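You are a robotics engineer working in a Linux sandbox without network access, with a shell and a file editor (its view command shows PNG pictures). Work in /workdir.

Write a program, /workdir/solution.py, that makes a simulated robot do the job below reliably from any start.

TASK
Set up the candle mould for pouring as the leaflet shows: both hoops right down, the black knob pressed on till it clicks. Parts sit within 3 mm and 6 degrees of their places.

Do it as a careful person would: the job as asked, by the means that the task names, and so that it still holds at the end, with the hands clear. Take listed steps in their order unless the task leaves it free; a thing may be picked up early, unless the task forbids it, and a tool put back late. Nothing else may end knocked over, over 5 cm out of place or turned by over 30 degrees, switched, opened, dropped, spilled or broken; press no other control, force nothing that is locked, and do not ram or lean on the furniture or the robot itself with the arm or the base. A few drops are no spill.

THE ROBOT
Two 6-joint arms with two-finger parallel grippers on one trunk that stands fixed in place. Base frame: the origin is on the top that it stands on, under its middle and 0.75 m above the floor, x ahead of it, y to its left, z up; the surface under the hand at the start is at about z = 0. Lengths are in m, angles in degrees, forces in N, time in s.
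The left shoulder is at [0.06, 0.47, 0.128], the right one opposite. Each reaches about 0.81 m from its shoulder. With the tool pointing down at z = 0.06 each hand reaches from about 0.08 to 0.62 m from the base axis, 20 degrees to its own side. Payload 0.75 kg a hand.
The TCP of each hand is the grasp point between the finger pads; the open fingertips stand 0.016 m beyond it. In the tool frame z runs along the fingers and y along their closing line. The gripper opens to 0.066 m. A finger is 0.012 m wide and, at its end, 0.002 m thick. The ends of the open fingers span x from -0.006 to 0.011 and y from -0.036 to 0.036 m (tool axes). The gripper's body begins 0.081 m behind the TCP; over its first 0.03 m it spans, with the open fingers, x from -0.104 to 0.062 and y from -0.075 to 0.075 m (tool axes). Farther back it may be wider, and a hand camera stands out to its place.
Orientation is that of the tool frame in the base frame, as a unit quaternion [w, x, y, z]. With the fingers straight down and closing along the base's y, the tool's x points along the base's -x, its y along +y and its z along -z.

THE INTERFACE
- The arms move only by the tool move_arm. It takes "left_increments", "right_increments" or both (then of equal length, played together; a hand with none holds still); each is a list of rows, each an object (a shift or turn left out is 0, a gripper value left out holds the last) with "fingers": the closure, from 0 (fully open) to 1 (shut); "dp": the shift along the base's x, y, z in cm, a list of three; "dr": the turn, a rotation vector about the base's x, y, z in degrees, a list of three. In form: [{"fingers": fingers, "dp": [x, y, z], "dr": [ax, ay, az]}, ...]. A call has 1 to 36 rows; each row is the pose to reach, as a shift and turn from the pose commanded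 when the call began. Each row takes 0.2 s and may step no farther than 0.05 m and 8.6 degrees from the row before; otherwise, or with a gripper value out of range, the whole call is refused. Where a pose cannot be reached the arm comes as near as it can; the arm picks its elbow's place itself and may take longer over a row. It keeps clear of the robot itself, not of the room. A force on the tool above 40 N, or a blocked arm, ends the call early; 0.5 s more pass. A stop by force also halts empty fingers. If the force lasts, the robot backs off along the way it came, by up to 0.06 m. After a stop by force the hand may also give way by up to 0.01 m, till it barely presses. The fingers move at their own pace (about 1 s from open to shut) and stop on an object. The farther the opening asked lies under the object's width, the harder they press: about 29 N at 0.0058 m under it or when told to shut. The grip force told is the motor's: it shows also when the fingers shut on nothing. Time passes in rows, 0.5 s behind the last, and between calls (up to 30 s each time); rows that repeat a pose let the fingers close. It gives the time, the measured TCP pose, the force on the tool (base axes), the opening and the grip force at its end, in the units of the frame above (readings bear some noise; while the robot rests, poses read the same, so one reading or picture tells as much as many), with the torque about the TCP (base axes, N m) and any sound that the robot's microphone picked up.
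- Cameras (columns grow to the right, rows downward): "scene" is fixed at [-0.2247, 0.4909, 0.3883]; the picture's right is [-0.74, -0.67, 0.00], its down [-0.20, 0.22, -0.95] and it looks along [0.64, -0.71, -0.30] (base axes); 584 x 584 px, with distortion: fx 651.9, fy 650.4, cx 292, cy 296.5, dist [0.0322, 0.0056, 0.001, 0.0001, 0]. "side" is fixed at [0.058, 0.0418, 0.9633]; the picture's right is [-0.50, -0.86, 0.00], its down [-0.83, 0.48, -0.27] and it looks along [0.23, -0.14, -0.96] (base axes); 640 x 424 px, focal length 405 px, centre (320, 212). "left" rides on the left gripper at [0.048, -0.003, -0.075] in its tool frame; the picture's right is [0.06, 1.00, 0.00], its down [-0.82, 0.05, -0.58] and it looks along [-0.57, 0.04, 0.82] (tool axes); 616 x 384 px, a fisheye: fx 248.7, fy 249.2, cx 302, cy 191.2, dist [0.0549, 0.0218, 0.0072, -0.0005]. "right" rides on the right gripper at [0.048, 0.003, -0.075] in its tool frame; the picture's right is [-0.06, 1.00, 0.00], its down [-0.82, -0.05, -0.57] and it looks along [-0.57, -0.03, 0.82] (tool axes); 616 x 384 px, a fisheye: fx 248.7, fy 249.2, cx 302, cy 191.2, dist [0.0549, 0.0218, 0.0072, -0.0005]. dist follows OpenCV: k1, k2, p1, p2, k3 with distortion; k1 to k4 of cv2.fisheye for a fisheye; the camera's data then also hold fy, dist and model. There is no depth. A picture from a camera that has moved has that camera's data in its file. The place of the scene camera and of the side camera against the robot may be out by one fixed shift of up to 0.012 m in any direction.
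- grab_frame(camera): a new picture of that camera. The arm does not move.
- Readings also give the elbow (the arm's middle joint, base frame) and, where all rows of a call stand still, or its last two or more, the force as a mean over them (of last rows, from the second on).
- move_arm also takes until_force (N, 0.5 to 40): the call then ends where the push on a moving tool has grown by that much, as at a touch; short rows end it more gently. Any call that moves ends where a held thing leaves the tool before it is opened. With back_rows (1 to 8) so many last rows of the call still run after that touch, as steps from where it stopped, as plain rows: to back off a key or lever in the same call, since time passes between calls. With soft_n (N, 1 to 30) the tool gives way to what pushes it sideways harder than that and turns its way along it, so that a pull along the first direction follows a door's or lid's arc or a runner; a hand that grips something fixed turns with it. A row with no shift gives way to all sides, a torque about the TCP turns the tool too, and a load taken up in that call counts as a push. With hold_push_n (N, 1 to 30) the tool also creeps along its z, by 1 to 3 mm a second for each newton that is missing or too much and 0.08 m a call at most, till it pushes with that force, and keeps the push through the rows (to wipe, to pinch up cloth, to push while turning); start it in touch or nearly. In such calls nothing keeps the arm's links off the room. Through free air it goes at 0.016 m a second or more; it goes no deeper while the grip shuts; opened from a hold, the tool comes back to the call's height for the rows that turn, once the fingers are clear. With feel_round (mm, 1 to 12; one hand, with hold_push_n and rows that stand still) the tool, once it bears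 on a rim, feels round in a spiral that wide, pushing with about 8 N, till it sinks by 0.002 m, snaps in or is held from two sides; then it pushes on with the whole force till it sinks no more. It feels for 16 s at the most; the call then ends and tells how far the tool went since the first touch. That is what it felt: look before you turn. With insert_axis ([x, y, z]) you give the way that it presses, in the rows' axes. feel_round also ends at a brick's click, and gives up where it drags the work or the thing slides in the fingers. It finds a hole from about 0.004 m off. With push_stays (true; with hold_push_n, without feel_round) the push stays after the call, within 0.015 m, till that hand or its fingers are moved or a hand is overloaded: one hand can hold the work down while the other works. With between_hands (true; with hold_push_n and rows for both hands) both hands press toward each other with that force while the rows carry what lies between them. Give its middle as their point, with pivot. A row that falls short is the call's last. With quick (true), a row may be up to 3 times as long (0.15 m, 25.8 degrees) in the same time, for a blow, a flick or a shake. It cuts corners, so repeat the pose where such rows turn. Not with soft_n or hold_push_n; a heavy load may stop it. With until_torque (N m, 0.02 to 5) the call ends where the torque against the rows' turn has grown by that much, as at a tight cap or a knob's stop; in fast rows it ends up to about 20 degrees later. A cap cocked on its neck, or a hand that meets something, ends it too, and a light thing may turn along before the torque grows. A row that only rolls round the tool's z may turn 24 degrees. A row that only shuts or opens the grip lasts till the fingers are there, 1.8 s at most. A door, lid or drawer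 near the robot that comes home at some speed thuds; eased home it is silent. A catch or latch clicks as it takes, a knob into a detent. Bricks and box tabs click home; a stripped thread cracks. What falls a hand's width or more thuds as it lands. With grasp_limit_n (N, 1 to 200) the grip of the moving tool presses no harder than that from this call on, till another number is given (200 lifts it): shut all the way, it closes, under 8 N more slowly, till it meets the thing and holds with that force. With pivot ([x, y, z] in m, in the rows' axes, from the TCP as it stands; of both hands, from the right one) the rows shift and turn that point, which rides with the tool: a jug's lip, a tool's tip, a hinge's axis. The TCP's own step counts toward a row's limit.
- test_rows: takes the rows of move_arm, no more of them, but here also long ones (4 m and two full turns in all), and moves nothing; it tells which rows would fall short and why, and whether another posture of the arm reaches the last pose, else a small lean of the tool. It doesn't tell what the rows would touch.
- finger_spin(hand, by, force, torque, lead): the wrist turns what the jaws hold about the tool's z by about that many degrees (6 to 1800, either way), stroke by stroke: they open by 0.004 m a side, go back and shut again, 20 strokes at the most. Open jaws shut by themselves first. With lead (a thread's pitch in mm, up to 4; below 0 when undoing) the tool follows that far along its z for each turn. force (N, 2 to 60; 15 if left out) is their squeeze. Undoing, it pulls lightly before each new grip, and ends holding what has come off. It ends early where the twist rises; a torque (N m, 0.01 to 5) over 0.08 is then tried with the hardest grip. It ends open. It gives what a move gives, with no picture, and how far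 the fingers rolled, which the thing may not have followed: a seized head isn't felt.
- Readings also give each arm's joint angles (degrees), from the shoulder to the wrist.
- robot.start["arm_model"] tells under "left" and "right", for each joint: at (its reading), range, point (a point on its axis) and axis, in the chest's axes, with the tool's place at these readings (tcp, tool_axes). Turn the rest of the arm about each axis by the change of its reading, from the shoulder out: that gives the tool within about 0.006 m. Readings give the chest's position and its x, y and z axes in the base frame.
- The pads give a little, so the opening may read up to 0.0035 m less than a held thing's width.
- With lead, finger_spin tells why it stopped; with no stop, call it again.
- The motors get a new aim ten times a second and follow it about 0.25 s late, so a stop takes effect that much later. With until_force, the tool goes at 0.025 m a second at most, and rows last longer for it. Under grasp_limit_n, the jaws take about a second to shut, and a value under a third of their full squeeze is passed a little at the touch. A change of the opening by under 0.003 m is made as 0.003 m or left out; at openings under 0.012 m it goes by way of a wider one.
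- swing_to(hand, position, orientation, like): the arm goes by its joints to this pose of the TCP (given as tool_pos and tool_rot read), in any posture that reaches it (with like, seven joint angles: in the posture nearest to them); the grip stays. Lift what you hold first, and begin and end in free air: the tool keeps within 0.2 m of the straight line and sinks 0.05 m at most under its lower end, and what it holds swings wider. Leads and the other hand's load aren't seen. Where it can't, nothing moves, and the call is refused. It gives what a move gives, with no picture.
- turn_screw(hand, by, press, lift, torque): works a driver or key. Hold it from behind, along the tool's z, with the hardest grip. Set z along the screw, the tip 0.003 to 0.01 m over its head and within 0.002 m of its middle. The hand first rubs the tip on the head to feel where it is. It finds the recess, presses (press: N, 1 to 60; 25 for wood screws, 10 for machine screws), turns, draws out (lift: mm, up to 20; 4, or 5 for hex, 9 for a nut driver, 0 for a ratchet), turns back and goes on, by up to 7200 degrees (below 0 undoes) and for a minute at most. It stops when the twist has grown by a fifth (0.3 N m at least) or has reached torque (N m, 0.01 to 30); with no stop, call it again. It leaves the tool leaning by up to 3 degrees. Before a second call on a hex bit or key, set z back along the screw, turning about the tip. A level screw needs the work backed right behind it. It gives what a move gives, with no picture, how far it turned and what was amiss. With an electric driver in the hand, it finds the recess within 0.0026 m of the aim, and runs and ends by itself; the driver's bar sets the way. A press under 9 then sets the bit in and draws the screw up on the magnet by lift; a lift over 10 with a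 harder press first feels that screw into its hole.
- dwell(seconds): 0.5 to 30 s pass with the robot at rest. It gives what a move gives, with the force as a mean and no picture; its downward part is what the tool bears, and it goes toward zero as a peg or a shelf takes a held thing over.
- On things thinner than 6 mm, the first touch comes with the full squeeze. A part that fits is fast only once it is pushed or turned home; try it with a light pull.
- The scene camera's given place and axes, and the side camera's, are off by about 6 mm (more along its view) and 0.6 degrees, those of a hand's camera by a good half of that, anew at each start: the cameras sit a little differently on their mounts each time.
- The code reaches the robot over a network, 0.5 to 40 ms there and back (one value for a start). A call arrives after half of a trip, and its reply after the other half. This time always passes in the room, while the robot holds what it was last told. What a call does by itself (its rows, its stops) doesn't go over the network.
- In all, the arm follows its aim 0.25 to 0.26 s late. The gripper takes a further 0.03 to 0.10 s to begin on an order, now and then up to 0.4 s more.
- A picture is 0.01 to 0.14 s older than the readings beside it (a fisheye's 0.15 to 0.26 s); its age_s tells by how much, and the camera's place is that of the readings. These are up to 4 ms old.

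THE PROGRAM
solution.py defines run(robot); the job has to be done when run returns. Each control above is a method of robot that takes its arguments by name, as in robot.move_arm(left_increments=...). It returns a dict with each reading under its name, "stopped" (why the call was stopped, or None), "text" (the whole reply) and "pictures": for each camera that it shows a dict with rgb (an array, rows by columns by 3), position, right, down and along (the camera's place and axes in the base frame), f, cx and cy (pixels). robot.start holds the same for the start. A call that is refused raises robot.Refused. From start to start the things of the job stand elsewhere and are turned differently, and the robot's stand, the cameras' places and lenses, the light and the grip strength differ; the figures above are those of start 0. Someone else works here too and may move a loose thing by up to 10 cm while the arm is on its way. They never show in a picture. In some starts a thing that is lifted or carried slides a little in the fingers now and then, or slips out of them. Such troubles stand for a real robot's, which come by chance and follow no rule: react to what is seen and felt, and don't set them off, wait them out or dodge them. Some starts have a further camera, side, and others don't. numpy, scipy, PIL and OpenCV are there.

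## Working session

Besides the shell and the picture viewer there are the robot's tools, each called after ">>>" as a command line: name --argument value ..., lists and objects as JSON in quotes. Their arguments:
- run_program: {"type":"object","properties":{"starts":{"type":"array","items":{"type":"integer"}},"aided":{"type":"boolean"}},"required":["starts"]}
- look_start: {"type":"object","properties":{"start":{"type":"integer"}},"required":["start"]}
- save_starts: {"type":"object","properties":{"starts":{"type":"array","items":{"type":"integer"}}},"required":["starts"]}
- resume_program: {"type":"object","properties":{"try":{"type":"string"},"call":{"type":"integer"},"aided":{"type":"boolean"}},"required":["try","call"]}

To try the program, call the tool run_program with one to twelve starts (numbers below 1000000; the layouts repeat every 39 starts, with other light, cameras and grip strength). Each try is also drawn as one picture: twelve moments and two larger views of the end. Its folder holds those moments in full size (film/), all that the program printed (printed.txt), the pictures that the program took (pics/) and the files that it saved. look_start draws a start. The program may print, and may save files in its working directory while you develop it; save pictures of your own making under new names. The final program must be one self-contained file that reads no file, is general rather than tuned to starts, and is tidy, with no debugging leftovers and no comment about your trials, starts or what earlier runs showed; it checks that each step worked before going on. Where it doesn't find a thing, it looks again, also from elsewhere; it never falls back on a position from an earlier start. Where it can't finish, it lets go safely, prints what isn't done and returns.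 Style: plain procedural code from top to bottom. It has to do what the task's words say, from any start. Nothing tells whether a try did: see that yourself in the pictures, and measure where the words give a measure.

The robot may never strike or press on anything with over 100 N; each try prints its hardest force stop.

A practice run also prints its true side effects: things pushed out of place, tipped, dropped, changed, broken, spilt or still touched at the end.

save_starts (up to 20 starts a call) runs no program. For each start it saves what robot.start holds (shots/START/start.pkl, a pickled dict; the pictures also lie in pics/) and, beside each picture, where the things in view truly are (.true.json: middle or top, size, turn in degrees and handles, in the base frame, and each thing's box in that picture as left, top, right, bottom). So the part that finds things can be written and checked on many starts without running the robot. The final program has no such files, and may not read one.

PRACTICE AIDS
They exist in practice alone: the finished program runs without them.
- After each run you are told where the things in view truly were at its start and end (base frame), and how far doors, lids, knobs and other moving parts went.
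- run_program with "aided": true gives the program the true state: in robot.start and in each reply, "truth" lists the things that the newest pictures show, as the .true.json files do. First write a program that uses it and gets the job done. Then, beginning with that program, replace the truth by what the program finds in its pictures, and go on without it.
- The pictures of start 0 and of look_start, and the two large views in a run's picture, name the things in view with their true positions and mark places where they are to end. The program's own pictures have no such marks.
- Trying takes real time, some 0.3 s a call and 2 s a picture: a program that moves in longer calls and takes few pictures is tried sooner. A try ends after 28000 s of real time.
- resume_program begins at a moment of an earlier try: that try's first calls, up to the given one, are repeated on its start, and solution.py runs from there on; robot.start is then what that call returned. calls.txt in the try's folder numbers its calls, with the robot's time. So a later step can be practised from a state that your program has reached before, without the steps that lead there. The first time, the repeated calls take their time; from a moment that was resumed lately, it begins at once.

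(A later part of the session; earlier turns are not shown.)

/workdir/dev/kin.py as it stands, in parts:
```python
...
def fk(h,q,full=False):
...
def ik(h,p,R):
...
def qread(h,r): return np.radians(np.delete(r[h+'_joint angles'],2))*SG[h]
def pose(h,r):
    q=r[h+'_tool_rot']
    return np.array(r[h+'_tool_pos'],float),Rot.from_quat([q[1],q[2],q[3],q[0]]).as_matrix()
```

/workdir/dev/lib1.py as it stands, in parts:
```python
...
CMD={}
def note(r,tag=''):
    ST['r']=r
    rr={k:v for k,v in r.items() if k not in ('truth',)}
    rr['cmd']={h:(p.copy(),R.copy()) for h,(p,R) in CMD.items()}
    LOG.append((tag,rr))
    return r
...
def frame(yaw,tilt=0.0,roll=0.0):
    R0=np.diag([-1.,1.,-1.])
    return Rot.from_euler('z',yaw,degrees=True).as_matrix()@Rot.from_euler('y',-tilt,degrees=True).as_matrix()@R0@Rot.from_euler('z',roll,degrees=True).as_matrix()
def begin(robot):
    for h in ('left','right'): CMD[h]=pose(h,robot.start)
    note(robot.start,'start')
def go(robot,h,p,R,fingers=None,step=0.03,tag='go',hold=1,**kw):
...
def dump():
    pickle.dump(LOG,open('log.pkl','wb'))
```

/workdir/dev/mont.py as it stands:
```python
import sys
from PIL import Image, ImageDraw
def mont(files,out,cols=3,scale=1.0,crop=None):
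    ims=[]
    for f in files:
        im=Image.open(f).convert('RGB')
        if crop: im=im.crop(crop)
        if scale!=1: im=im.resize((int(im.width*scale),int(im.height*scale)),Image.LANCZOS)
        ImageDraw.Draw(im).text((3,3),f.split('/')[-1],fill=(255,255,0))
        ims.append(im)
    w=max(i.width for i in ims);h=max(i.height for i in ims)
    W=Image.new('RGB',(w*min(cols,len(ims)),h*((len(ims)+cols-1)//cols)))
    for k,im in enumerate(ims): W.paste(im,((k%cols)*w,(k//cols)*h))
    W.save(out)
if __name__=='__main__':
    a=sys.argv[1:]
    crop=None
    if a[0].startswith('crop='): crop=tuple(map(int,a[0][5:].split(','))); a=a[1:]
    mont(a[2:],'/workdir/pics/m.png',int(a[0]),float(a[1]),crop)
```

View /workdir/start0/pics/000_scene.png

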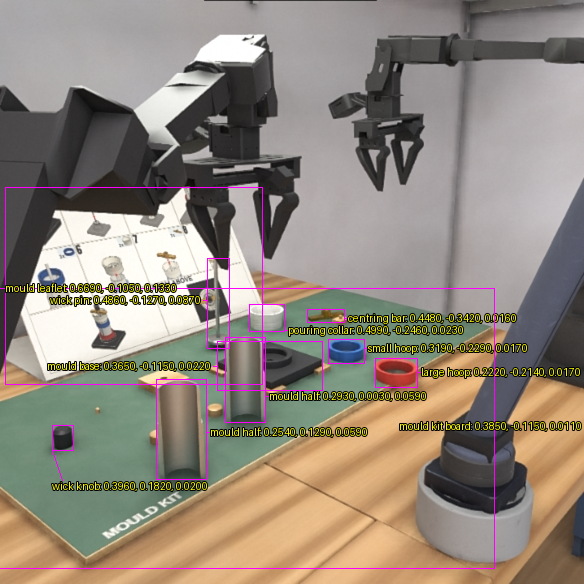

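View /workdir/start0/pics/000_side.png

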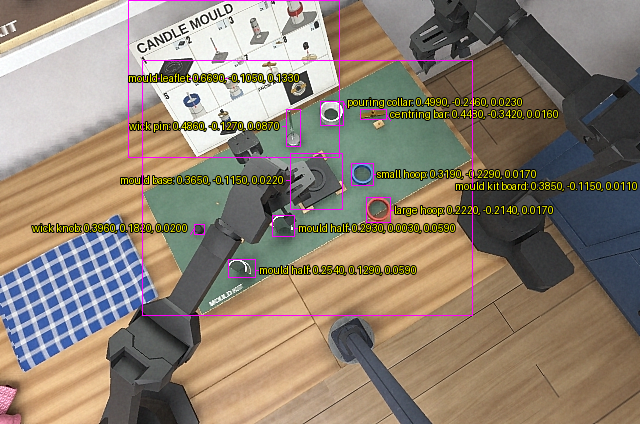

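View /workdir/pics/leaf2.png

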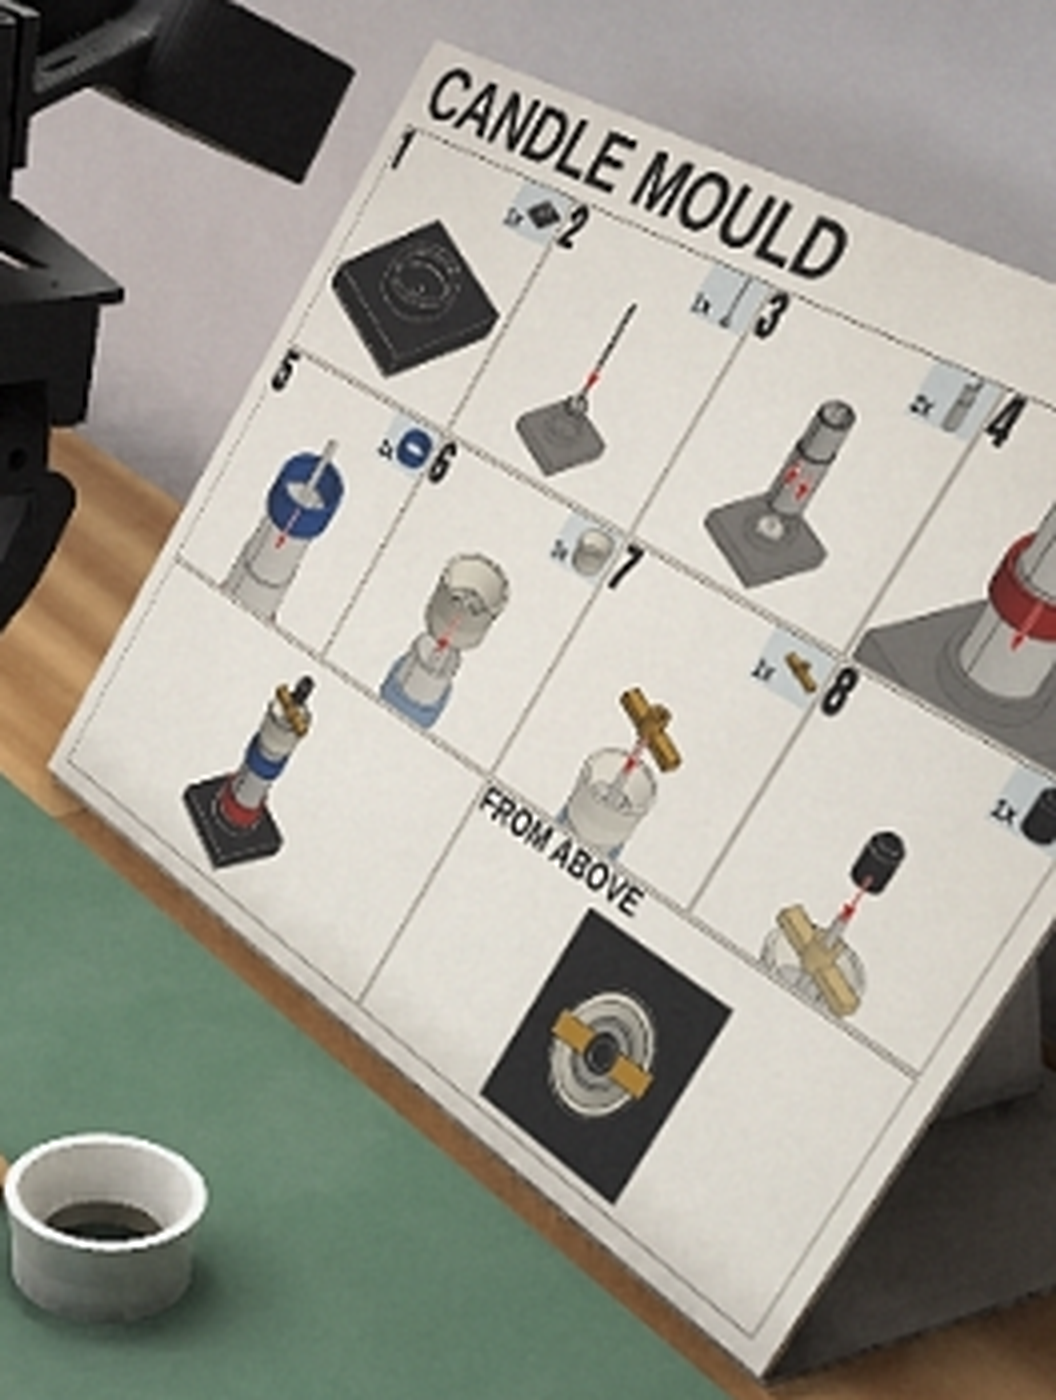

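```bash
cd /workdir; python3 dev/mont.py 3 1 runs/006_start0/pics/0{06,08,11,13,15,22,24,29,49}_right.png; cat runs/006_start0/solution.py | sed -n '45,200p'; cat runs/006_start0/calls.txt | head -30
```

```text
    p=np.array([T[0],T[1],z])-d*dist
    go(robot,h,np.r_[CMD[h][0][:2],0.2],CMD[h][1])
    go(robot,h,np.r_[p[:2],0.2],frame(yaw,tilt))
    go(robot,h,p,frame(yaw,tilt),hold=2)
    snap(robot,h,tag)
def run(robot):
    begin(robot)
    go(robot,'left',[0.3,0.3,0.25],frame(-30))
    go(robot,'right',[0.33,-0.36,0.2],frame(0,-20))
    go(robot,'right',[0.52,-0.22,0.2],frame(0,35))
    for f in (0,0.25,0.5,0.75,1.0):
        go(robot,'right',*CMD['right'],fingers=f,hold=6)
        snap(robot,'right','fing')
    go(robot,'right',[0.40,-0.25,0.22],frame(0,20),fingers=0)
    look(robot,'right',(0.486,-0.127),75,45,0.035,0.05,'pin')
    go(robot,'right',CMD['right'][0]+[0,0,0.09],CMD['right'][1],hold=2); snap(robot,'right','pin')
    look(robot,'right',(0.448,-0.342),20,30,0.03,0.045,'bar')
    look(robot,'right',(0.365,-0.115),60,35,0.04,0.065,'base')
    look(robot,'right',(0.365,-0.115),50,-15,-0.01,0.075,'base')
    look(robot,'right',(0.319,-0.229),30,-15,0.0,0.05,'blue')
    look(robot,'right',(0.222,-0.214),60,-15,0.0,0.05,'red')
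    go(robot,'right',[0.25,-0.25,0.2],frame(40))
    look(robot,'left',(0.254,0.129),-50,40,0.045,0.09,'half')
    look(robot,'left',(0.254,0.129),-100,40,0.055,0.09,'half')
    look(robot,'left',(0.254,0.129),-50,-15,0.0,0.14,'half')
    look(robot,'left',(0.396,0.182),-45,40,0.02,0.045,'knob')
    look(robot,'left',(0.435,0.015),-45,30,0.04,0.06,'stand')
    go(robot,'left',np.r_[CMD['left'][0][:2],0.25],CMD['left'][1])
    go(robot,'left',[0.33,0.05,0.28],frame(-90,55))
    for yaw in (0,45,90,135):
        go(robot,'right',[0.33,-0.14,0.2],frame(yaw),hold=2)
        snap(robot,'left','hand')
    dump()
1 2.8 s move_arm
2 4.3 s move_arm
3 6.6 s move_arm
4 8.5 s move_arm
5 8.5 s grab_frame
6 10.8 s move_arm
7 10.8 s grab_frame
8 12.9 s move_arm
9 12.9 s grab_frame
10 15.1 s move_arm
11 15.1 s grab_frame
12 17.2 s move_arm
13 17.2 s grab_frame
14 18.9 s move_arm
15 20.0 s move_arm
16 23.1 s move_arm
17 25.2 s move_arm
18 25.2 s grab_frame
19 26.9 s move_arm
20 26.9 s grab_frame
21 28.1 s move_arm
22 30.6 s move_arm
23 32.7 s move_arm
24 32.7 s grab_frame
25 34.6 s move_arm
26 36.9 s move_arm
27 38.9 s move_arm
28 38.9 s grab_frame
29 40.6 s move_arm
30 42.9 s move_arm
```

View /workdir/pics/m.png

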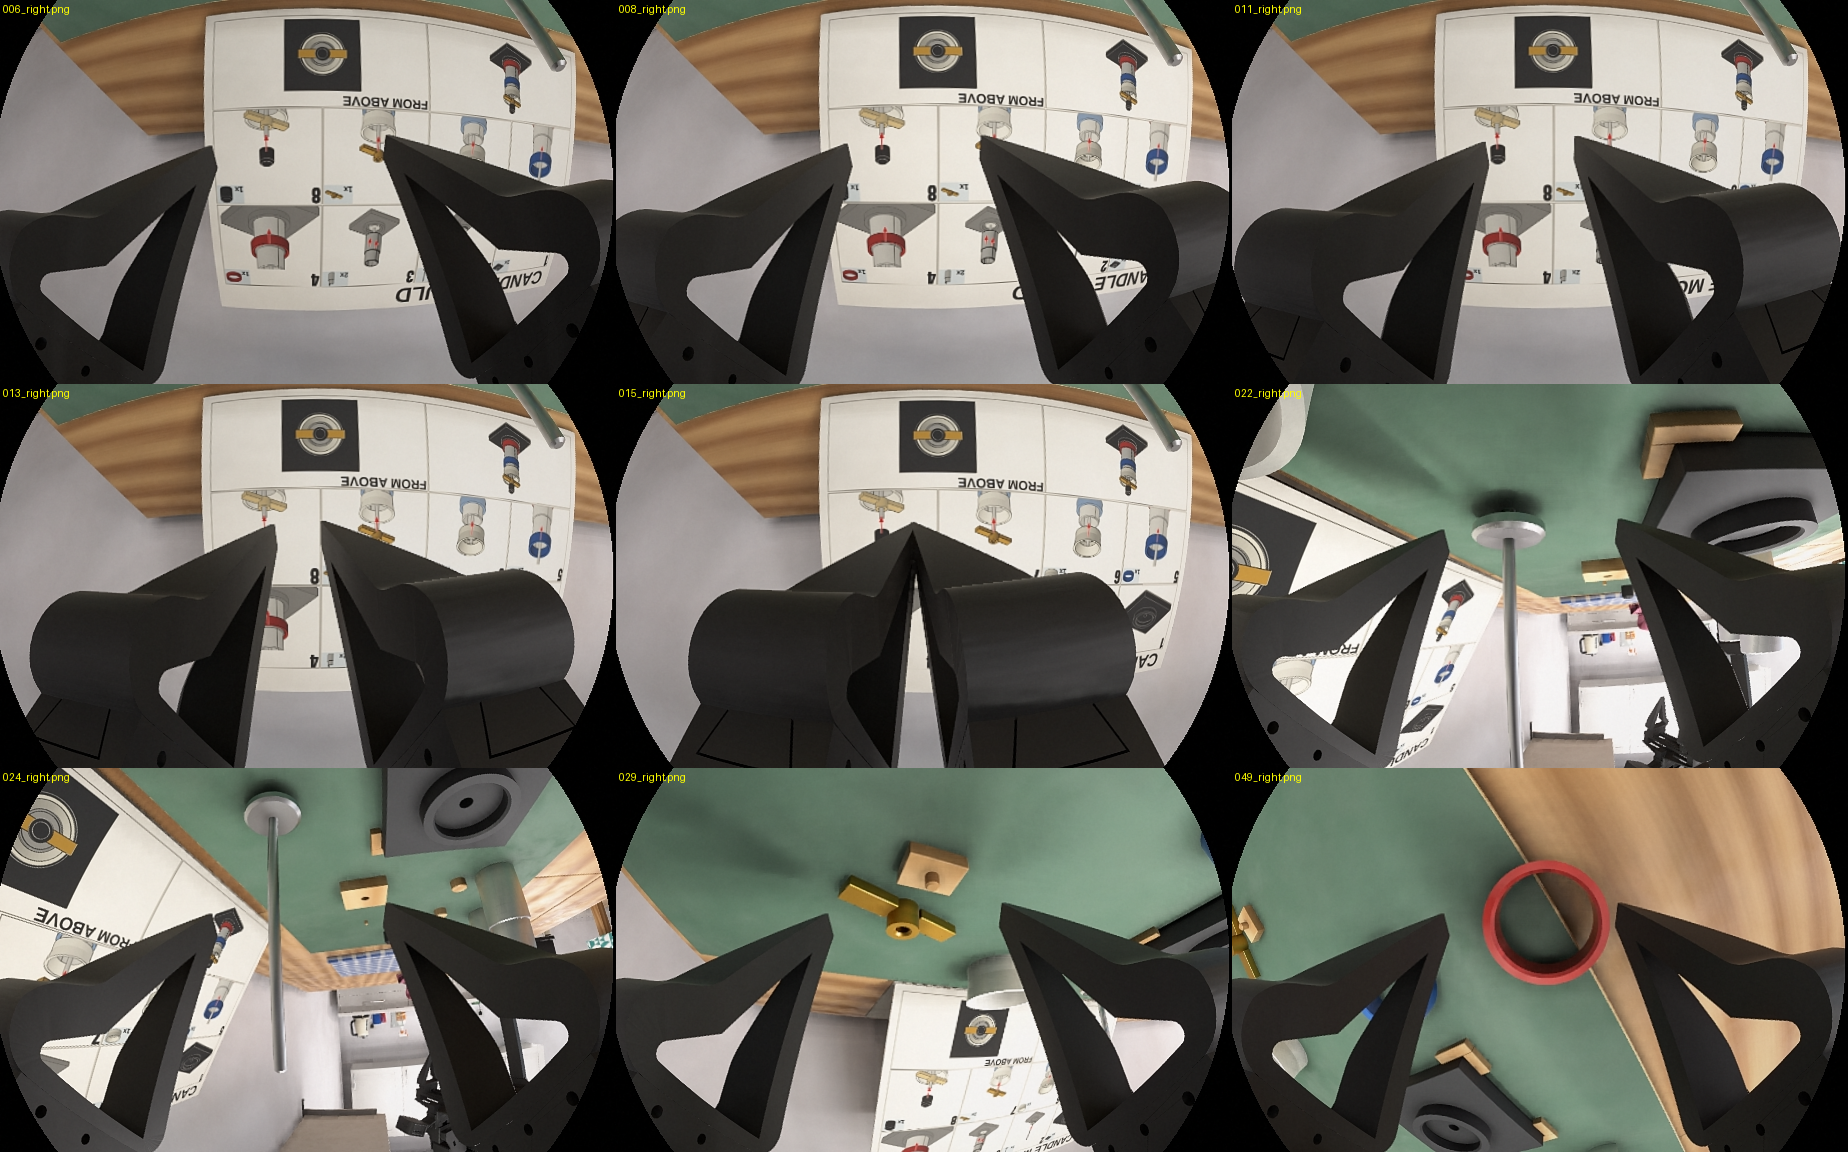

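```bash
cd /workdir; python3 - <<'E'
import pickle,numpy as np
s=pickle.load(open('shots/3/start.pkl','rb'))
for k,v in s.items():
    if k=='pictures':
        for n,p in v.items(): print(n,{a:b for a,b in p.items() if a!='rgb'})
    elif k in('text',): print(v)
    elif k=='arm_model': print(v['right'])
    else: print(k,v)
L=pickle.load(open('runs/006_start0/log.pkl','rb'))
print(L[3][1]['text'])
E
cat dev/an1.py; sed -n 1,200p runs/005_start4/solution.py | sed -n '42,200p'
```

```text
stopped None
t: 0.0
left_tool_pos: [0.3959, 0.4688, 0.2556]
left_tool_rot: [-0.01, 0.001, 1.0, 0.001]
left_contact_force: [-0.7, -0.1, 0.2]
left_wrist_torque: [-0.01, -0.01, 0.01]
left_opening: 0.0659
left_gripper_force: 0.0
left_joint angles: [0.3, -3.6, 0.0, 89.0, -0.1, 95.7, 0.1]
left_elbow: [0.101, 0.47, 0.4311]
right_tool_pos: [0.3119, -0.439, 0.2632]
right_tool_rot: [-0.008, -0.001, 1.0, -0.002]
right_contact_force: [0.2, 0.2, 0.0]
right_wrist_torque: [0.0, 0.02, 0.01]
right_opening: 0.0659
right_gripper_force: 0.1
right_joint angles: [7.1, -19.0, 0.0, 102.9, -0.1, 97.1, 7.0]
right_elbow: [0.0189, -0.475, 0.4313]
chest position: [0.0002, 0.0, 0.1279]
chest axes: [[1.0, 0.0, 0.0], [0.0, 1.0, 0.0], [0.0, 0.0, 1.0]]
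t 0.0
left_tool_pos [0.3959, 0.4688, 0.2556]
left_tool_rot [-0.01, 0.001, 1.0, 0.001]
left_contact_force [-0.7, -0.1, 0.2]
left_wrist_torque [-0.01, -0.01, 0.01]
left_opening 0.0659
left_gripper_force 0.0
left_joint angles [0.3, -3.6, 0.0, 89.0, -0.1, 95.7, 0.1]
left_elbow [0.101, 0.47, 0.4311]
right_tool_pos [0.3119, -0.439, 0.2632]
right_tool_rot [-0.008, -0.001, 1.0, -0.002]
right_contact_force [0.2, 0.2, 0.0]
right_wrist_torque [0.0, 0.02, 0.01]
right_opening 0.0659
right_gripper_force 0.1
right_joint angles [7.1, -19.0, 0.0, 102.9, -0.1, 97.1, 7.0]
right_elbow [0.0189, -0.475, 0.4313]
chest position [0.0002, 0.0, 0.1279]
chest axes [[1.0, 0.0, 0.0], [0.0, 1.0, 0.0], [0.0, 0.0, 1.0]]
scene {'position': array([-0.3472,  0.7242,  0.4684]), 'right': array([-0.7273, -0.6863,  0.    ]), 'down': array([-0.1889,  0.2001, -0.9614]), 'along': array([ 0.6598, -0.6992, -0.2752]), 'f': 461.1, 'cx': 292.0, 'cy': 296.5, 'fy': 460.1, 'dist': array([0.0322, 0.0056, 0.001 , 0.0001, 0.    ]), 'model': 'radial', 'age_s': 0.093}
right {'position': array([ 0.2651, -0.4368,  0.3391]), 'right': array([ 0.059 ,  0.9983, -0.0042]), 'down': array([ 0.8254, -0.0464,  0.5627]), 'along': array([ 0.5615, -0.0367, -0.8266]), 'f': 248.7, 'cx': 302.0, 'cy': 191.2, 'fy': 249.2, 'dist': array([ 0.0549,  0.0218,  0.0072, -0.0005]), 'model': 'fisheye', 'age_s': 0.225}
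left {'position': array([0.3491, 0.466 , 0.331 ]), 'right': array([-0.0585,  0.9983,  0.003 ]), 'down': array([0.8271, 0.0468, 0.5601]), 'along': array([ 0.5591,  0.0352, -0.8284]), 'f': 248.7, 'cx': 302.0, 'cy': 191.2, 'fy': 249.2, 'dist': array([ 0.0549,  0.0218,  0.0072, -0.0005]), 'model': 'fisheye', 'age_s': 0.198}
side {'position': array([ 0.0711, -0.0081,  1.1365]), 'right': array([-0.1383, -0.9904,  0.    ]), 'down': array([-0.9791,  0.1368, -0.1507]), 'along': array([ 0.1493, -0.0209, -0.9886]), 'f': 458.7, 'cx': 320.0, 'cy': 212.0, 'age_s': 0.086}
{'at': [7.1, -18.97, 0.0, 102.88, -0.11, 97.06, 6.97], 'range': [[-175.0, 175.0], [-104.0, 70.0], [0.0, 0.0], [2.0, 178.0], [-175.0, 175.0], [-105.0, 126.0], [-175.0, 175.0]], 'point': [[0.06, -0.47, -0.048], [0.06, -0.47, 0.0], [0.06, -0.47, 0.0], [0.0191, -0.4751, 0.3031], [0.2165, -0.4505, 0.3243], [0.3151, -0.4382, 0.3349], [0.3134, -0.4386, 0.2302]], 'axis': [[0.0, 0.0, 1.0], [-0.1236, 0.9923, 0.0], [0.0, 0.0, 0.0], [-0.1236, 0.9923, 0.0], [0.9867, 0.1229, 0.106], [-0.1234, 0.9924, -0.0019], [-0.0167, -0.004, -0.9999]], 'slides': [False, False, False, False, False, False, False], 'tcp': [0.3119, -0.439, 0.1352], 'tool_axes': [[-0.9999, -0.0012, 0.0159], [-0.0012, 1.0, -0.004], [-0.0159, -0.004, -0.9999]]}
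t: 6.6
left_tool_pos: [0.3014, 0.2989, 0.2561]
left_tool_rot: [-0.004, 0.258, 0.966, -0.008]
left_contact_force: [4.8, -3.5, 2.1]
left_wrist_torque: [0.01, -0.05, 0.11]
left_opening: 0.0661
left_gripper_force: 0.1
left_joint angles: [34.7, -11.8, 0.0, 97.6, 1.0, 94.3, 4.8]
left_elbow: [0.0579, 0.4721, 0.434]
right_tool_pos: [0.5156, -0.2241, 0.1933]
right_tool_rot: [0.296, -0.003, 0.955, -0.006]
right_contact_force: [-6.6, -4.9, -1.8]
right_wrist_torque: [-0.03, 0.09, -0.01]
right_opening: 0.0661
right_gripper_force: 0.1
right_joint angles: [35.9, 13.3, 0.0, 85.9, -24.6, 54.7, 45.2]
right_elbow: [0.1629, -0.3948, 0.406]
right joints allow a turn about the tool's z of: [130.0, -220.0]
chest position: [-0.0001, 0.0, 0.128]
chest axes: [[1.0, 0.0, 0.0], [0.0, 1.0, 0.0], [0.0, 0.0, 1.0]]
import sys,pickle; sys.path.insert(0,'/workdir/dev')
from kin import *
np.set_printoptions(precision=2,suppress=True,linewidth=200)
L=pickle.load(open('runs/005_start0/log.pkl','rb'))
E=[]
for tag,r in L:
    if 't' not in r: continue
    for h in ('left','right'):
        p,R=pose(h,r); q=qread(h,r); pf,Rf=fk(h,q)
        E.append(np.r_[(pf-p)*1e3,Rot.from_matrix(Rf@R.T).as_rotvec(degrees=True),np.degrees(ik(h,p,R)-q)])
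E=np.array(E); print(E.mean(0),E.std(0),sep='\n')
for tag,r in L:
    if 't' not in r or not tag.startswith(('hy0','hy2','dwell')): continue
    h='right'; p,R=pose(h,r); q=ik(h,p,R); pc,Rc=r['cmd'][h]; qc=ik(h,pc,Rc)
    J=fk(h,q,True)[2]
    print(tag,(pc-[.365,-.115,.22])*1e3,(p-[.365,-.115,.22])*1e3,np.degrees(qc-q),J.T@np.r_[r[h+'_contact_force'],r[h+'_wrist_torque']])
    pickle.dump(LOG,open('log.pkl','wb'))
def run(robot):
    begin(robot)
    t0=time.time()
    go(robot,'left',[0.3,0.25,0.25],frame(-30))
    snap(robot,'left')
    P=np.array([0.365,-0.115,0.22]); R=frame(45)
    go(robot,'right',P,R)
    snap(robot,'right')
    for ax in range(3):
        e=np.eye(3)[ax]
        for s in list(range(1,9))+list(range(7,-9,-1))+list(range(-7,1)):
            go(robot,'right',P+e*s*0.001,R,tag=f'hy{ax}',hold=0)
            if s in(8,-8,0): snap(robot,'right',f'hy{ax}')
    note(robot.dwell(seconds=5),'dwell')
    print(time.time()-t0)
    rng=np.random.default_rng(0)
    for k in range(16):
        p=np.array([rng.uniform(.25,.42),rng.uniform(-.35,-.08),rng.uniform(.2,.28)])
        go(robot,'right',p,frame(rng.uniform(-40,110),rng.uniform(-25,5)),hold=2,tag='cal')
        snap(robot,'right','cal')
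    go(robot,'right',[0.3,-0.4,0.25],frame(0))
    for k in range(16):
        p=np.array([rng.uniform(.25,.42),rng.uniform(.05,.2),rng.uniform(.18,.24)])
        go(robot,'left',p,frame(rng.uniform(-110,10),rng.uniform(-15,10)),hold=2,tag='cal')
        snap(robot,'left','cal')
    print(time.time()-t0)
    dump()
```

```bash
cd /workdir; python3 dev/an1.py | cut -c1-170 | head -75
```

```text
[-0.01 -0.06  0.04 -0.03  0.02  0.02 -0.   -0.01  0.02  0.   -0.03  0.02]
[0.21 0.2  0.27 0.06 0.05 0.06 0.05 0.05 0.07 0.05 0.07 0.06]
hy0 [1. 0. 0.] [-0.7 -1.4 -2.5] [-0.02  0.3  -0.96 -0.05  0.3  -0.36] [0.14 1.43 3.28 0.13 2.08 0.07]
hy0 [2. 0. 0.] [-0.2 -1.  -3. ] [-0.12  0.19 -0.88 -0.    0.18 -0.46] [0.08 1.02 3.1  0.09 2.16 0.08]
hy0 [3. 0. 0.] [ 0.  -0.7 -3.2] [-0.22  0.27 -1.05 -0.    0.26 -0.45] [0.03 0.99 3.16 0.07 2.22 0.11]
hy0 [4. 0. 0.] [ 0.3 -0.5 -2.8] [-0.3   0.34 -1.08 -0.    0.23 -0.53] [0.27 1.01 2.84 0.2  1.95 0.05]
hy0 [5. 0. 0.] [ 1.6 -0.3 -3.1] [-0.29  0.27 -1.02 -0.    0.24 -0.37] [0.21 1.64 3.32 0.16 2.01 0.08]
hy0 [6. 0. 0.] [ 2.7 -0.1 -3.2] [-0.29  0.22 -0.97 -0.    0.23 -0.37] [0.26 1.25 3.15 0.19 2.09 0.07]
hy0 [7. 0. 0.] [ 3.1 -0.1 -3.2] [-0.35  0.32 -1.13 -0.    0.29 -0.43] [0.36 1.19 3.33 0.2  2.31 0.07]
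hy0 [8. 0. 0.] [ 4.8  0.3 -3.3] [-0.29  0.27 -1.07 -0.05  0.44 -0.38] [0.02 1.61 3.69 0.05 2.37 0.05]
hy0 [7. 0. 0.] [ 4.9  0.4 -3.2] [-0.2   0.06 -0.72 -0.05  0.3  -0.29] [0.29 0.47 1.83 0.21 1.41 0.07]
hy0 [6. 0. 0.] [ 5.   0.4 -3.2] [-0.1  -0.12 -0.43 -0.05  0.19 -0.19] [ 0.04 -0.38 -0.15  0.04  0.15 -0.  ]
hy0 [5. 0. 0.] [ 5.2  0.7 -3.3] [-0.04 -0.28 -0.19  0.    0.21 -0.12] [ 0.48 -1.12 -1.6   0.22 -0.76 -0.02]
hy0 [4. 0. 0.] [ 5.2  0.7 -3.3] [ 0.05 -0.45  0.07  0.    0.12 -0.02] [-0.06 -0.94 -1.44  0.01 -0.76 -0.  ]
hy0 [3. 0. 0.] [ 5.1  0.7 -4.2] [ 0.16 -0.65  0.23 -0.05  0.07  0.07] [ 0.16 -0.77 -2.17  0.11 -1.48  0.02]
hy0 [2. 0. 0.] [ 4.5 -0.1 -6.2] [ 0.26 -0.73 -0.04 -0.05  0.15  0.18] [-0.16 -1.27 -2.72 -0.02 -1.69 -0.06]
hy0 [1. 0. 0.] [ 4.1 -0.5 -7.5] [ 0.35 -0.94  0.04 -0.05  0.03  0.26] [-0.51 -0.54 -2.75 -0.18 -2.11 -0.08]
hy0 [0. 0. 0.] [ 4.  -0.5 -7.5] [ 0.41 -0.99  0.12  0.    0.1   0.18] [-0.14 -0.99 -3.   -0.01 -2.14 -0.08]
hy0 [-1.  0.  0.] [ 2.5 -0.3 -9.4] [ 0.35 -1.12 -0.05 -0.    0.14  0.12] [-0.04 -0.66 -3.09  0.02 -2.37 -0.07]
hy0 [-2.  0.  0.] [ 1.5  0.7 -9.4] [ 0.27 -1.3   0.24 -0.01  0.04  0.04] [-0.12 -0.23 -2.7  -0.06 -2.26 -0.09]
hy0 [-3.  0.  0.] [ 1.3  0.8 -9.5] [ 0.34 -1.45  0.44 -0.01 -0.02  0.01] [-0.2  -0.53 -3.05 -0.06 -2.39 -0.04]
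hy0 [-4.  0.  0.] [-0.2  1.1 -9.5] [ 0.27 -1.42  0.4  -0.01 -0.    0.04] [ 0.3  -0.72 -3.12  0.12 -2.33 -0.08]
hy0 [-5.  0.  0.] [-1.1  0.8 -9.9] [ 0.31 -1.37  0.24 -0.01  0.1  -0.03] [-0.27 -0.57 -3.21 -0.1  -2.48 -0.08]
hy0 [-6.  0.  0.] [-2.   0.1 -9.3] [ 0.37 -1.27  0.19 -0.01  0.05  0.04] [ 0.17 -0.63 -3.2   0.09 -2.44 -0.08]
hy0 [-7.  0.  0.] [-3.6  0.8 -9.7] [ 0.26 -1.29  0.15 -0.01  0.12  0.03] [ 0.29 -0.15 -2.84  0.13 -2.37 -0.05]
hy0 [-8.  0.  0.] [-4.1  0.5 -9. ] [ 0.34 -1.33  0.34 -0.02 -0.04  0.  ] [-0.63 -0.57 -3.09 -0.29 -2.4  -0.08]
hy0 [-7.  0.  0.] [-4.4  0.6 -9. ] [ 0.2  -1.14  0.05 -0.02  0.07 -0.13] [-0.07 -0.32 -1.28  0.04 -0.95 -0.02]
hy0 [-6.  0.  0.] [-4.5  0.5 -8.9] [ 0.11 -0.96 -0.22 -0.02  0.15 -0.12] [ 0.2   0.85  0.67  0.14  0.03 -0.01]
hy0 [-5.  0.  0.] [-5.1  0.4 -8.8] [-0.03 -0.69 -0.61 -0.02  0.28 -0.26] [0.21 1.3  1.56 0.1  0.59 0.02]
hy0 [-4.  0.  0.] [-5.1  0.4 -7.6] [-0.13 -0.56 -0.58 -0.02  0.12 -0.36] [0.16 1.31 2.31 0.13 1.26 0.04]
hy0 [-3.  0.  0.] [-4.5  0.6 -5.9] [-0.23 -0.41 -0.5   0.09  0.09 -0.44] [0.75 1.37 2.06 0.34 1.04 0.06]
hy0 [-2.  0.  0.] [-4.5  0.6 -5.8] [-0.32 -0.25 -0.72  0.09  0.15 -0.54] [0.5  1.51 2.93 0.25 1.8  0.04]
hy0 [-1.  0.  0.] [-3.9  0.6 -4.3] [-0.29 -0.05 -0.75 -0.06  0.19 -0.38] [0.38 0.93 2.84 0.24 1.96 0.08]
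hy0 [0. 0. 0.] [-3.2  0.5 -3.8] [-0.34  0.09 -0.87 -0.01  0.27 -0.41] [0.49 1.65 3.38 0.27 2.04 0.08]
hy2 [0. 0. 1.] [ 0.2 -3.  -2.8] [ 0.24  0.29 -1.19  0.05  0.49  0.02] [-0.31  1.38  3.43 -0.16  2.21 -0.06]
hy2 [0. 0. 2.] [-0.1 -2.8 -2.3] [ 0.22  0.23 -1.19 -0.    0.45 -0.01] [-0.06  1.04  3.07 -0.02  2.12 -0.07]
hy2 [0. 0. 3.] [ 0.3 -2.3 -1.3] [ 0.21  0.08 -0.95 -0.    0.36 -0.01] [-0.05  1.    3.07 -0.04  2.13 -0.07]
hy2 [0. 0. 4.] [ 0.6 -2.   0.5] [ 0.19  0.04 -0.74  0.05  0.29 -0.03] [-0.41  1.42  3.43 -0.12  2.25 -0.03]
hy2 [0. 0. 5.] [ 0.7 -1.7  2.2] [ 0.18 -0.05 -0.46  0.05  0.1  -0.04] [ 0.09  0.97  3.02  0.01  2.13 -0.08]
hy2 [0. 0. 6.] [ 0.7 -1.4  2.7] [ 0.16 -0.09 -0.5   0.05  0.18 -0.06] [-0.08  0.89  3.03 -0.02  2.19 -0.03]
hy2 [0. 0. 7.] [ 0.6 -1.5  3.1] [ 0.15 -0.03 -0.71  0.05  0.33 -0.07] [-0.07  1.15  2.38 -0.05  1.45 -0.07]
hy2 [0. 0. 8.] [ 0.  -2.2  3.6] [ 0.13  0.09 -0.99  0.1   0.34 -0.04] [-0.15  1.31  2.97 -0.05  1.91 -0.04]
hy2 [0. 0. 7.] [ 0.  -2.1  3.7] [ 0.13  0.03 -0.68  0.1   0.09 -0.04] [-0.6   1.23  2.96 -0.27  1.99 -0.05]
hy2 [0. 0. 6.] [ 0.7 -1.1  3.8] [ 0.15 -0.05 -0.35 -0.    0.14 -0.07] [-0.27  0.02  0.65 -0.15  0.65 -0.1 ]
hy2 [0. 0. 5.] [ 0.8 -1.   3.8] [ 0.15 -0.12 -0.04 -0.   -0.09 -0.07] [ 0.14 -0.27  0.7   0.08  0.86 -0.01]
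hy2 [0. 0. 4.] [ 1.4 -0.5  3.5] [ 0.19 -0.21  0.23 -0.05 -0.12 -0.04] [ 0.37 -0.72 -0.42  0.19  0.11 -0.04]
hy2 [0. 0. 3.] [1.8 0.  3. ] [ 0.14 -0.2   0.32  0.05 -0.02 -0.08] [-0.1  -0.92 -1.26 -0.03 -0.57 -0.01]
hy2 [0. 0. 2.] [1.9 0.2 1.9] [ 0.14 -0.25  0.38  0.05 -0.02 -0.08] [-0.08 -1.01 -1.39 -0.01 -0.62 -0.01]
hy2 [0. 0. 1.] [ 1.6 -0.2 -1.3] [ 0.16 -0.37  0.14 -0.   -0.03 -0.06] [ 0.21 -1.11 -2.09  0.13 -1.23 -0.03]
hy2 [0. 0. 0.] [ 1.6 -0.2 -1.4] [ 0.16 -0.4   0.36 -0.   -0.22 -0.06] [-0.28 -0.51 -0.73 -0.12 -0.32  0.01]
hy2 [ 0.  0. -1.] [ 1.8  0.2 -2.6] [ 0.15 -0.28  0.13  0.    0.15 -0.08] [-0.51 -0.87 -1.86 -0.22 -1.12 -0.06]
hy2 [ 0.  0. -2.] [ 1.9  0.3 -3.4] [ 0.17 -0.41  0.37 -0.05 -0.07 -0.06] [ 0.22 -1.02 -1.75  0.06 -0.94 -0.06]
hy2 [ 0.  0. -3.] [ 1.8  0.5 -4.7] [ 0.15 -0.42  0.33 -0.05 -0.02 -0.08] [-0.46 -1.17 -1.82 -0.22 -0.92 -0.05]
hy2 [ 0.  0. -4.] [ 1.9  0.1 -6.6] [ 0.17 -0.47  0.24 -0.   -0.03 -0.06] [ 0.   -0.61 -1.71  0.05 -1.13 -0.01]
hy2 [ 0.  0. -5.] [ 1.8  0.4 -8.1] [ 0.14 -0.5   0.19 -0.    0.06 -0.09] [-0.55 -0.87 -1.93 -0.22 -1.17 -0.04]
hy2 [ 0.  0. -6.] [ 1.8  0.4 -8.5] [ 0.14 -0.51  0.33 -0.   -0.07 -0.09] [-0.09 -0.94 -2.16 -0.07 -1.33 -0.09]
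hy2 [ 0.  0. -7.] [  1.6   0.4 -10.7] [ 0.1  -0.58  0.21  0.05 -0.03 -0.13] [-0.18 -1.19 -2.3  -0.08 -1.3  -0.03]
hy2 [ 0.  0. -8.] [  1.7   0.6 -10.7] [ 0.07 -0.57  0.38  0.1  -0.12 -0.11] [ 0.   -1.38 -1.97  0.   -0.92 -0.01]
hy2 [ 0.  0. -7.] [  1.7   0.6 -10.8] [ 0.07 -0.55  0.13  0.1   0.11 -0.11] [-0.46 -1.02 -2.04 -0.2  -1.23 -0.02]
hy2 [ 0.  0. -6.] [  1.6   0.6 -10.9] [ 0.06 -0.51 -0.15  0.1   0.34 -0.12] [ 0.27 -1.17 -1.98  0.09 -1.09 -0.06]
hy2 [ 0.  0. -5.] [  1.1  -0.1 -10.8] [ 0.09 -0.58 -0.21  0.05  0.12 -0.13] [ 0.07  0.38 -0.08  0.05 -0.36 -0.05]
hy2 [ 0.  0. -4.] [  0.6  -0.6 -10.7] [ 0.11 -0.47 -0.56 -0.    0.25 -0.12] [-0.48  1.14  1.27 -0.2   0.45 -0.06]
hy2 [ 0.  0. -3.] [  0.1  -1.4 -10.3] [ 0.1  -0.35 -0.85  0.05  0.28 -0.12] [-0.02  1.41  2.54  0.02  1.41 -0.05]
hy2 [ 0.  0. -2.] [  0.1  -1.4 -10.1] [ 0.1  -0.33 -1.04  0.05  0.45 -0.12] [ 0.1   1.33  2.13 -0.    1.08 -0.03]
hy2 [ 0.  0. -1.] [-0.5 -1.6 -9.6] [ 0.11 -0.35 -1.11 -0.06  0.33 -0.13] [-0.3   1.53  2.22 -0.13  1.05 -0.  ]
hy2 [0. 0. 0.] [-0.1 -1.4 -6.6] [ 0.08 -0.32 -0.77  0.05  0.17 -0.14] [-0.22  1.57  2.41 -0.09  1.22 -0.05]
dwell [0. 0. 0.] [ 0.3 -0.8 -5.6] [ 0.07 -0.31 -0.6   0.05  0.24 -0.15] [ 0.15  0.84  1.84  0.08  1.15 -0.04]
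```

```bash
cd /workdir; (cat dev/kin.py dev/lib1.py | sed 's/^def pose(h,r):/def pose0(h,r):/'; cat <<'E'
def goq(robot,h,q,n=1,hold=0,tag='q'):
    p0,R0=CMD[h]; q0=ik(h,p0,R0); rows=[]
    for i in list(range(1,n+1))+[n]*hold:
        p,R=fk(h,q0+(q-q0)*i/n)
        rows.append({'dp':((p-p0)*100).tolist(),'dr':Rot.from_matrix(R@R0.T).as_rotvec(degrees=True).tolist()})
    CMD[h]=(p,R)
    return note(robot.move_arm(**{h+'_increments':rows}),tag)
def run(robot):
    begin(robot)
    go(robot,'left',[0.3,0.3,0.25],frame(-30))
    h='right'
    go(robot,h,[0.365,-0.115,0.22],frame(45))
    q0=ik(h,*CMD[h]); D=np.radians
    for s in list(np.arange(1,21)*0.1)+list(2-np.arange(1,41)*0.1):
        goq(robot,h,q0+D(s)*np.array([1,1,-1,1,1,1]),tag='stair')
    rng=np.random.default_rng(0)
    for k in range(60):
        goq(robot,h,q0+D(rng.uniform(-2,2,6)),n=[1,4,10][k%3],tag=f'rand{k%3}')
        if k%5==0: note(robot.dwell(seconds=3),'dwell')
    for k in range(40):
        p=np.array([rng.uniform(.18,.45),rng.uniform(-.48,-.1),rng.uniform(.2,.3)])
        go(robot,h,p,frame(rng.uniform(-40,110),rng.uniform(-15,25)),hold=1,tag='far')
        q=ik(h,*CMD[h]); s=rng.choice([-1,1],6)
        goq(robot,h,q+D(2)*s,n=6,tag='edge')
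    dump()
E
) > solution.py
```

```text
(no output)
```

>>> run_program --starts '[1,2]'

```text
start 1: the program ran to its end; ended at 346 s after 214 calls; force stops 0; side effects: none; picture: runs/007_start1/film.png
truly, at the start (base frame, m): wick pin middle [0.43, -0.009, 0.087], turned -45.0 degrees; mould half middle [0.286, 0.071, 0.059], turned -8.0 degrees; mould half middle [0.196, -0.203, 0.059], turned 141.0 degrees; large hoop middle [0.198, -0.299, 0.017], turned -140.0 degrees; small hoop middle [0.176, -0.39, 0.017], turned -95.0 degrees; pouring collar middle [0.436, -0.23, 0.023], turned -32.0 degrees; centring bar middle [0.436, -0.467, 0.016], turned -50.0 degrees; wick knob middle [0.407, 0.062, 0.02], turned -43.0 degrees; tea towel middle [0.372, 0.4, 0.003], its own corners [[0.486, 0.567, 0.001], [0.481, 0.565, 0.003], [0.482, 0.559, 0.004], [0.482, 0.554, 0.006]], 26% lying open; mould base middle [0.315, -0.215, 0.022], turned -90.0 degrees; mould kit board middle [0.335, -0.215, 0.011], turned -90.0 degrees; ball finial middle [0.41, -0.26, 0.672], turned -90.0 degrees; folded pink t-shirt middle [0.545, 0.55, 0.66], turned -91.0 degrees; mould leaflet middle [0.62, -0.215, 0.133], turned -90.0 degrees; folded pink t-shirt middle [0.542, 0.545, 0.681], turned -89.0 degrees; pillar candle middle [0.41, -0.18, 0.695], turned -90.0 degrees
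truly, at the end (base frame, m): wick pin middle [0.43, -0.009, 0.087], turned -45.0 degrees; mould half middle [0.286, 0.071, 0.059], turned -8.0 degrees; mould half middle [0.196, -0.203, 0.059], turned 141.0 degrees; large hoop middle [0.198, -0.299, 0.017], turned -140.0 degrees; small hoop middle [0.176, -0.39, 0.017], turned -95.0 degrees; pouring collar middle [0.436, -0.23, 0.023], turned -32.0 degrees; centring bar middle [0.436, -0.467, 0.016], turned -50.0 degrees; wick knob middle [0.407, 0.062, 0.02], turned -43.0 degrees; tea towel middle [0.372, 0.4, 0.003], its own corners [[0.486, 0.567, 0.001], [0.481, 0.565, 0.003], [0.482, 0.559, 0.004], [0.482, 0.554, 0.006]], 26% lying open; mould leaflet middle [0.62, -0.215, 0.133], turned -90.0 degrees; mould base middle [0.315, -0.215, 0.022], turned -90.0 degrees; mould kit board middle [0.335, -0.215, 0.011], turned -90.0 degrees

start 2: the program ran to its end; ended at 354 s after 214 calls; force stops 0; side effects: none; picture: runs/007_start2/film.png
truly, at the start (base frame, m): wick pin middle [0.342, -0.077, 0.087], turned -175.0 degrees; mould half middle [0.263, -0.062, 0.059], turned -158.0 degrees; mould half middle [0.235, 0.039, 0.059], turned 13.0 degrees; large hoop middle [0.285, -0.3, 0.017], turned -175.0 degrees; small hoop middle [0.266, -0.425, 0.017], turned -177.0 degrees; pouring collar middle [0.428, -0.269, 0.023], turned -151.0 degrees; centring bar middle [0.365, -0.483, 0.016], turned 36.0 degrees; wick knob middle [0.436, 0.116, 0.02], turned 73.0 degrees; tea towel middle [0.422, 0.45, 0.003], its own corners [[0.536, 0.617, 0.001], [0.531, 0.615, 0.003], [0.532, 0.609, 0.004], [0.532, 0.604, 0.006]], 26% lying open; mould base middle [0.365, -0.165, 0.022],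 turned -90.0 degrees; mould kit board middle [0.385, -0.165, 0.011], turned -90.0 degrees
truly, at the end (base frame, m): wick pin middle [0.342, -0.077, 0.087], turned -175.0 degrees; mould half middle [0.263, -0.062, 0.059], turned -158.0 degrees; mould half middle [0.235, 0.039, 0.059], turned 13.0 degrees; large hoop middle [0.285, -0.3, 0.017], turned -175.0 degrees; small hoop middle [0.266, -0.425, 0.017], turned -177.0 degrees; pouring collar middle [0.428, -0.269, 0.023], turned -151.0 degrees; centring bar middle [0.365, -0.483, 0.016], turned 36.0 degrees; wick knob middle [0.436, 0.116, 0.02], turned 73.0 degrees; tea towel middle [0.422, 0.45, 0.003], its own corners [[0.536, 0.617, 0.001], [0.531, 0.615, 0.003], [0.532, 0.609, 0.004], [0.532, 0.604, 0.006]], 26% lying open; mould base middle [0.365, -0.165, 0.022], turned -90.0 degrees; mould kit board middle [0.385, -0.165, 0.011], turned -90.0 degrees; mould leaflet middle [0.67, -0.182, 0.133], turned -91.0 degrees
```

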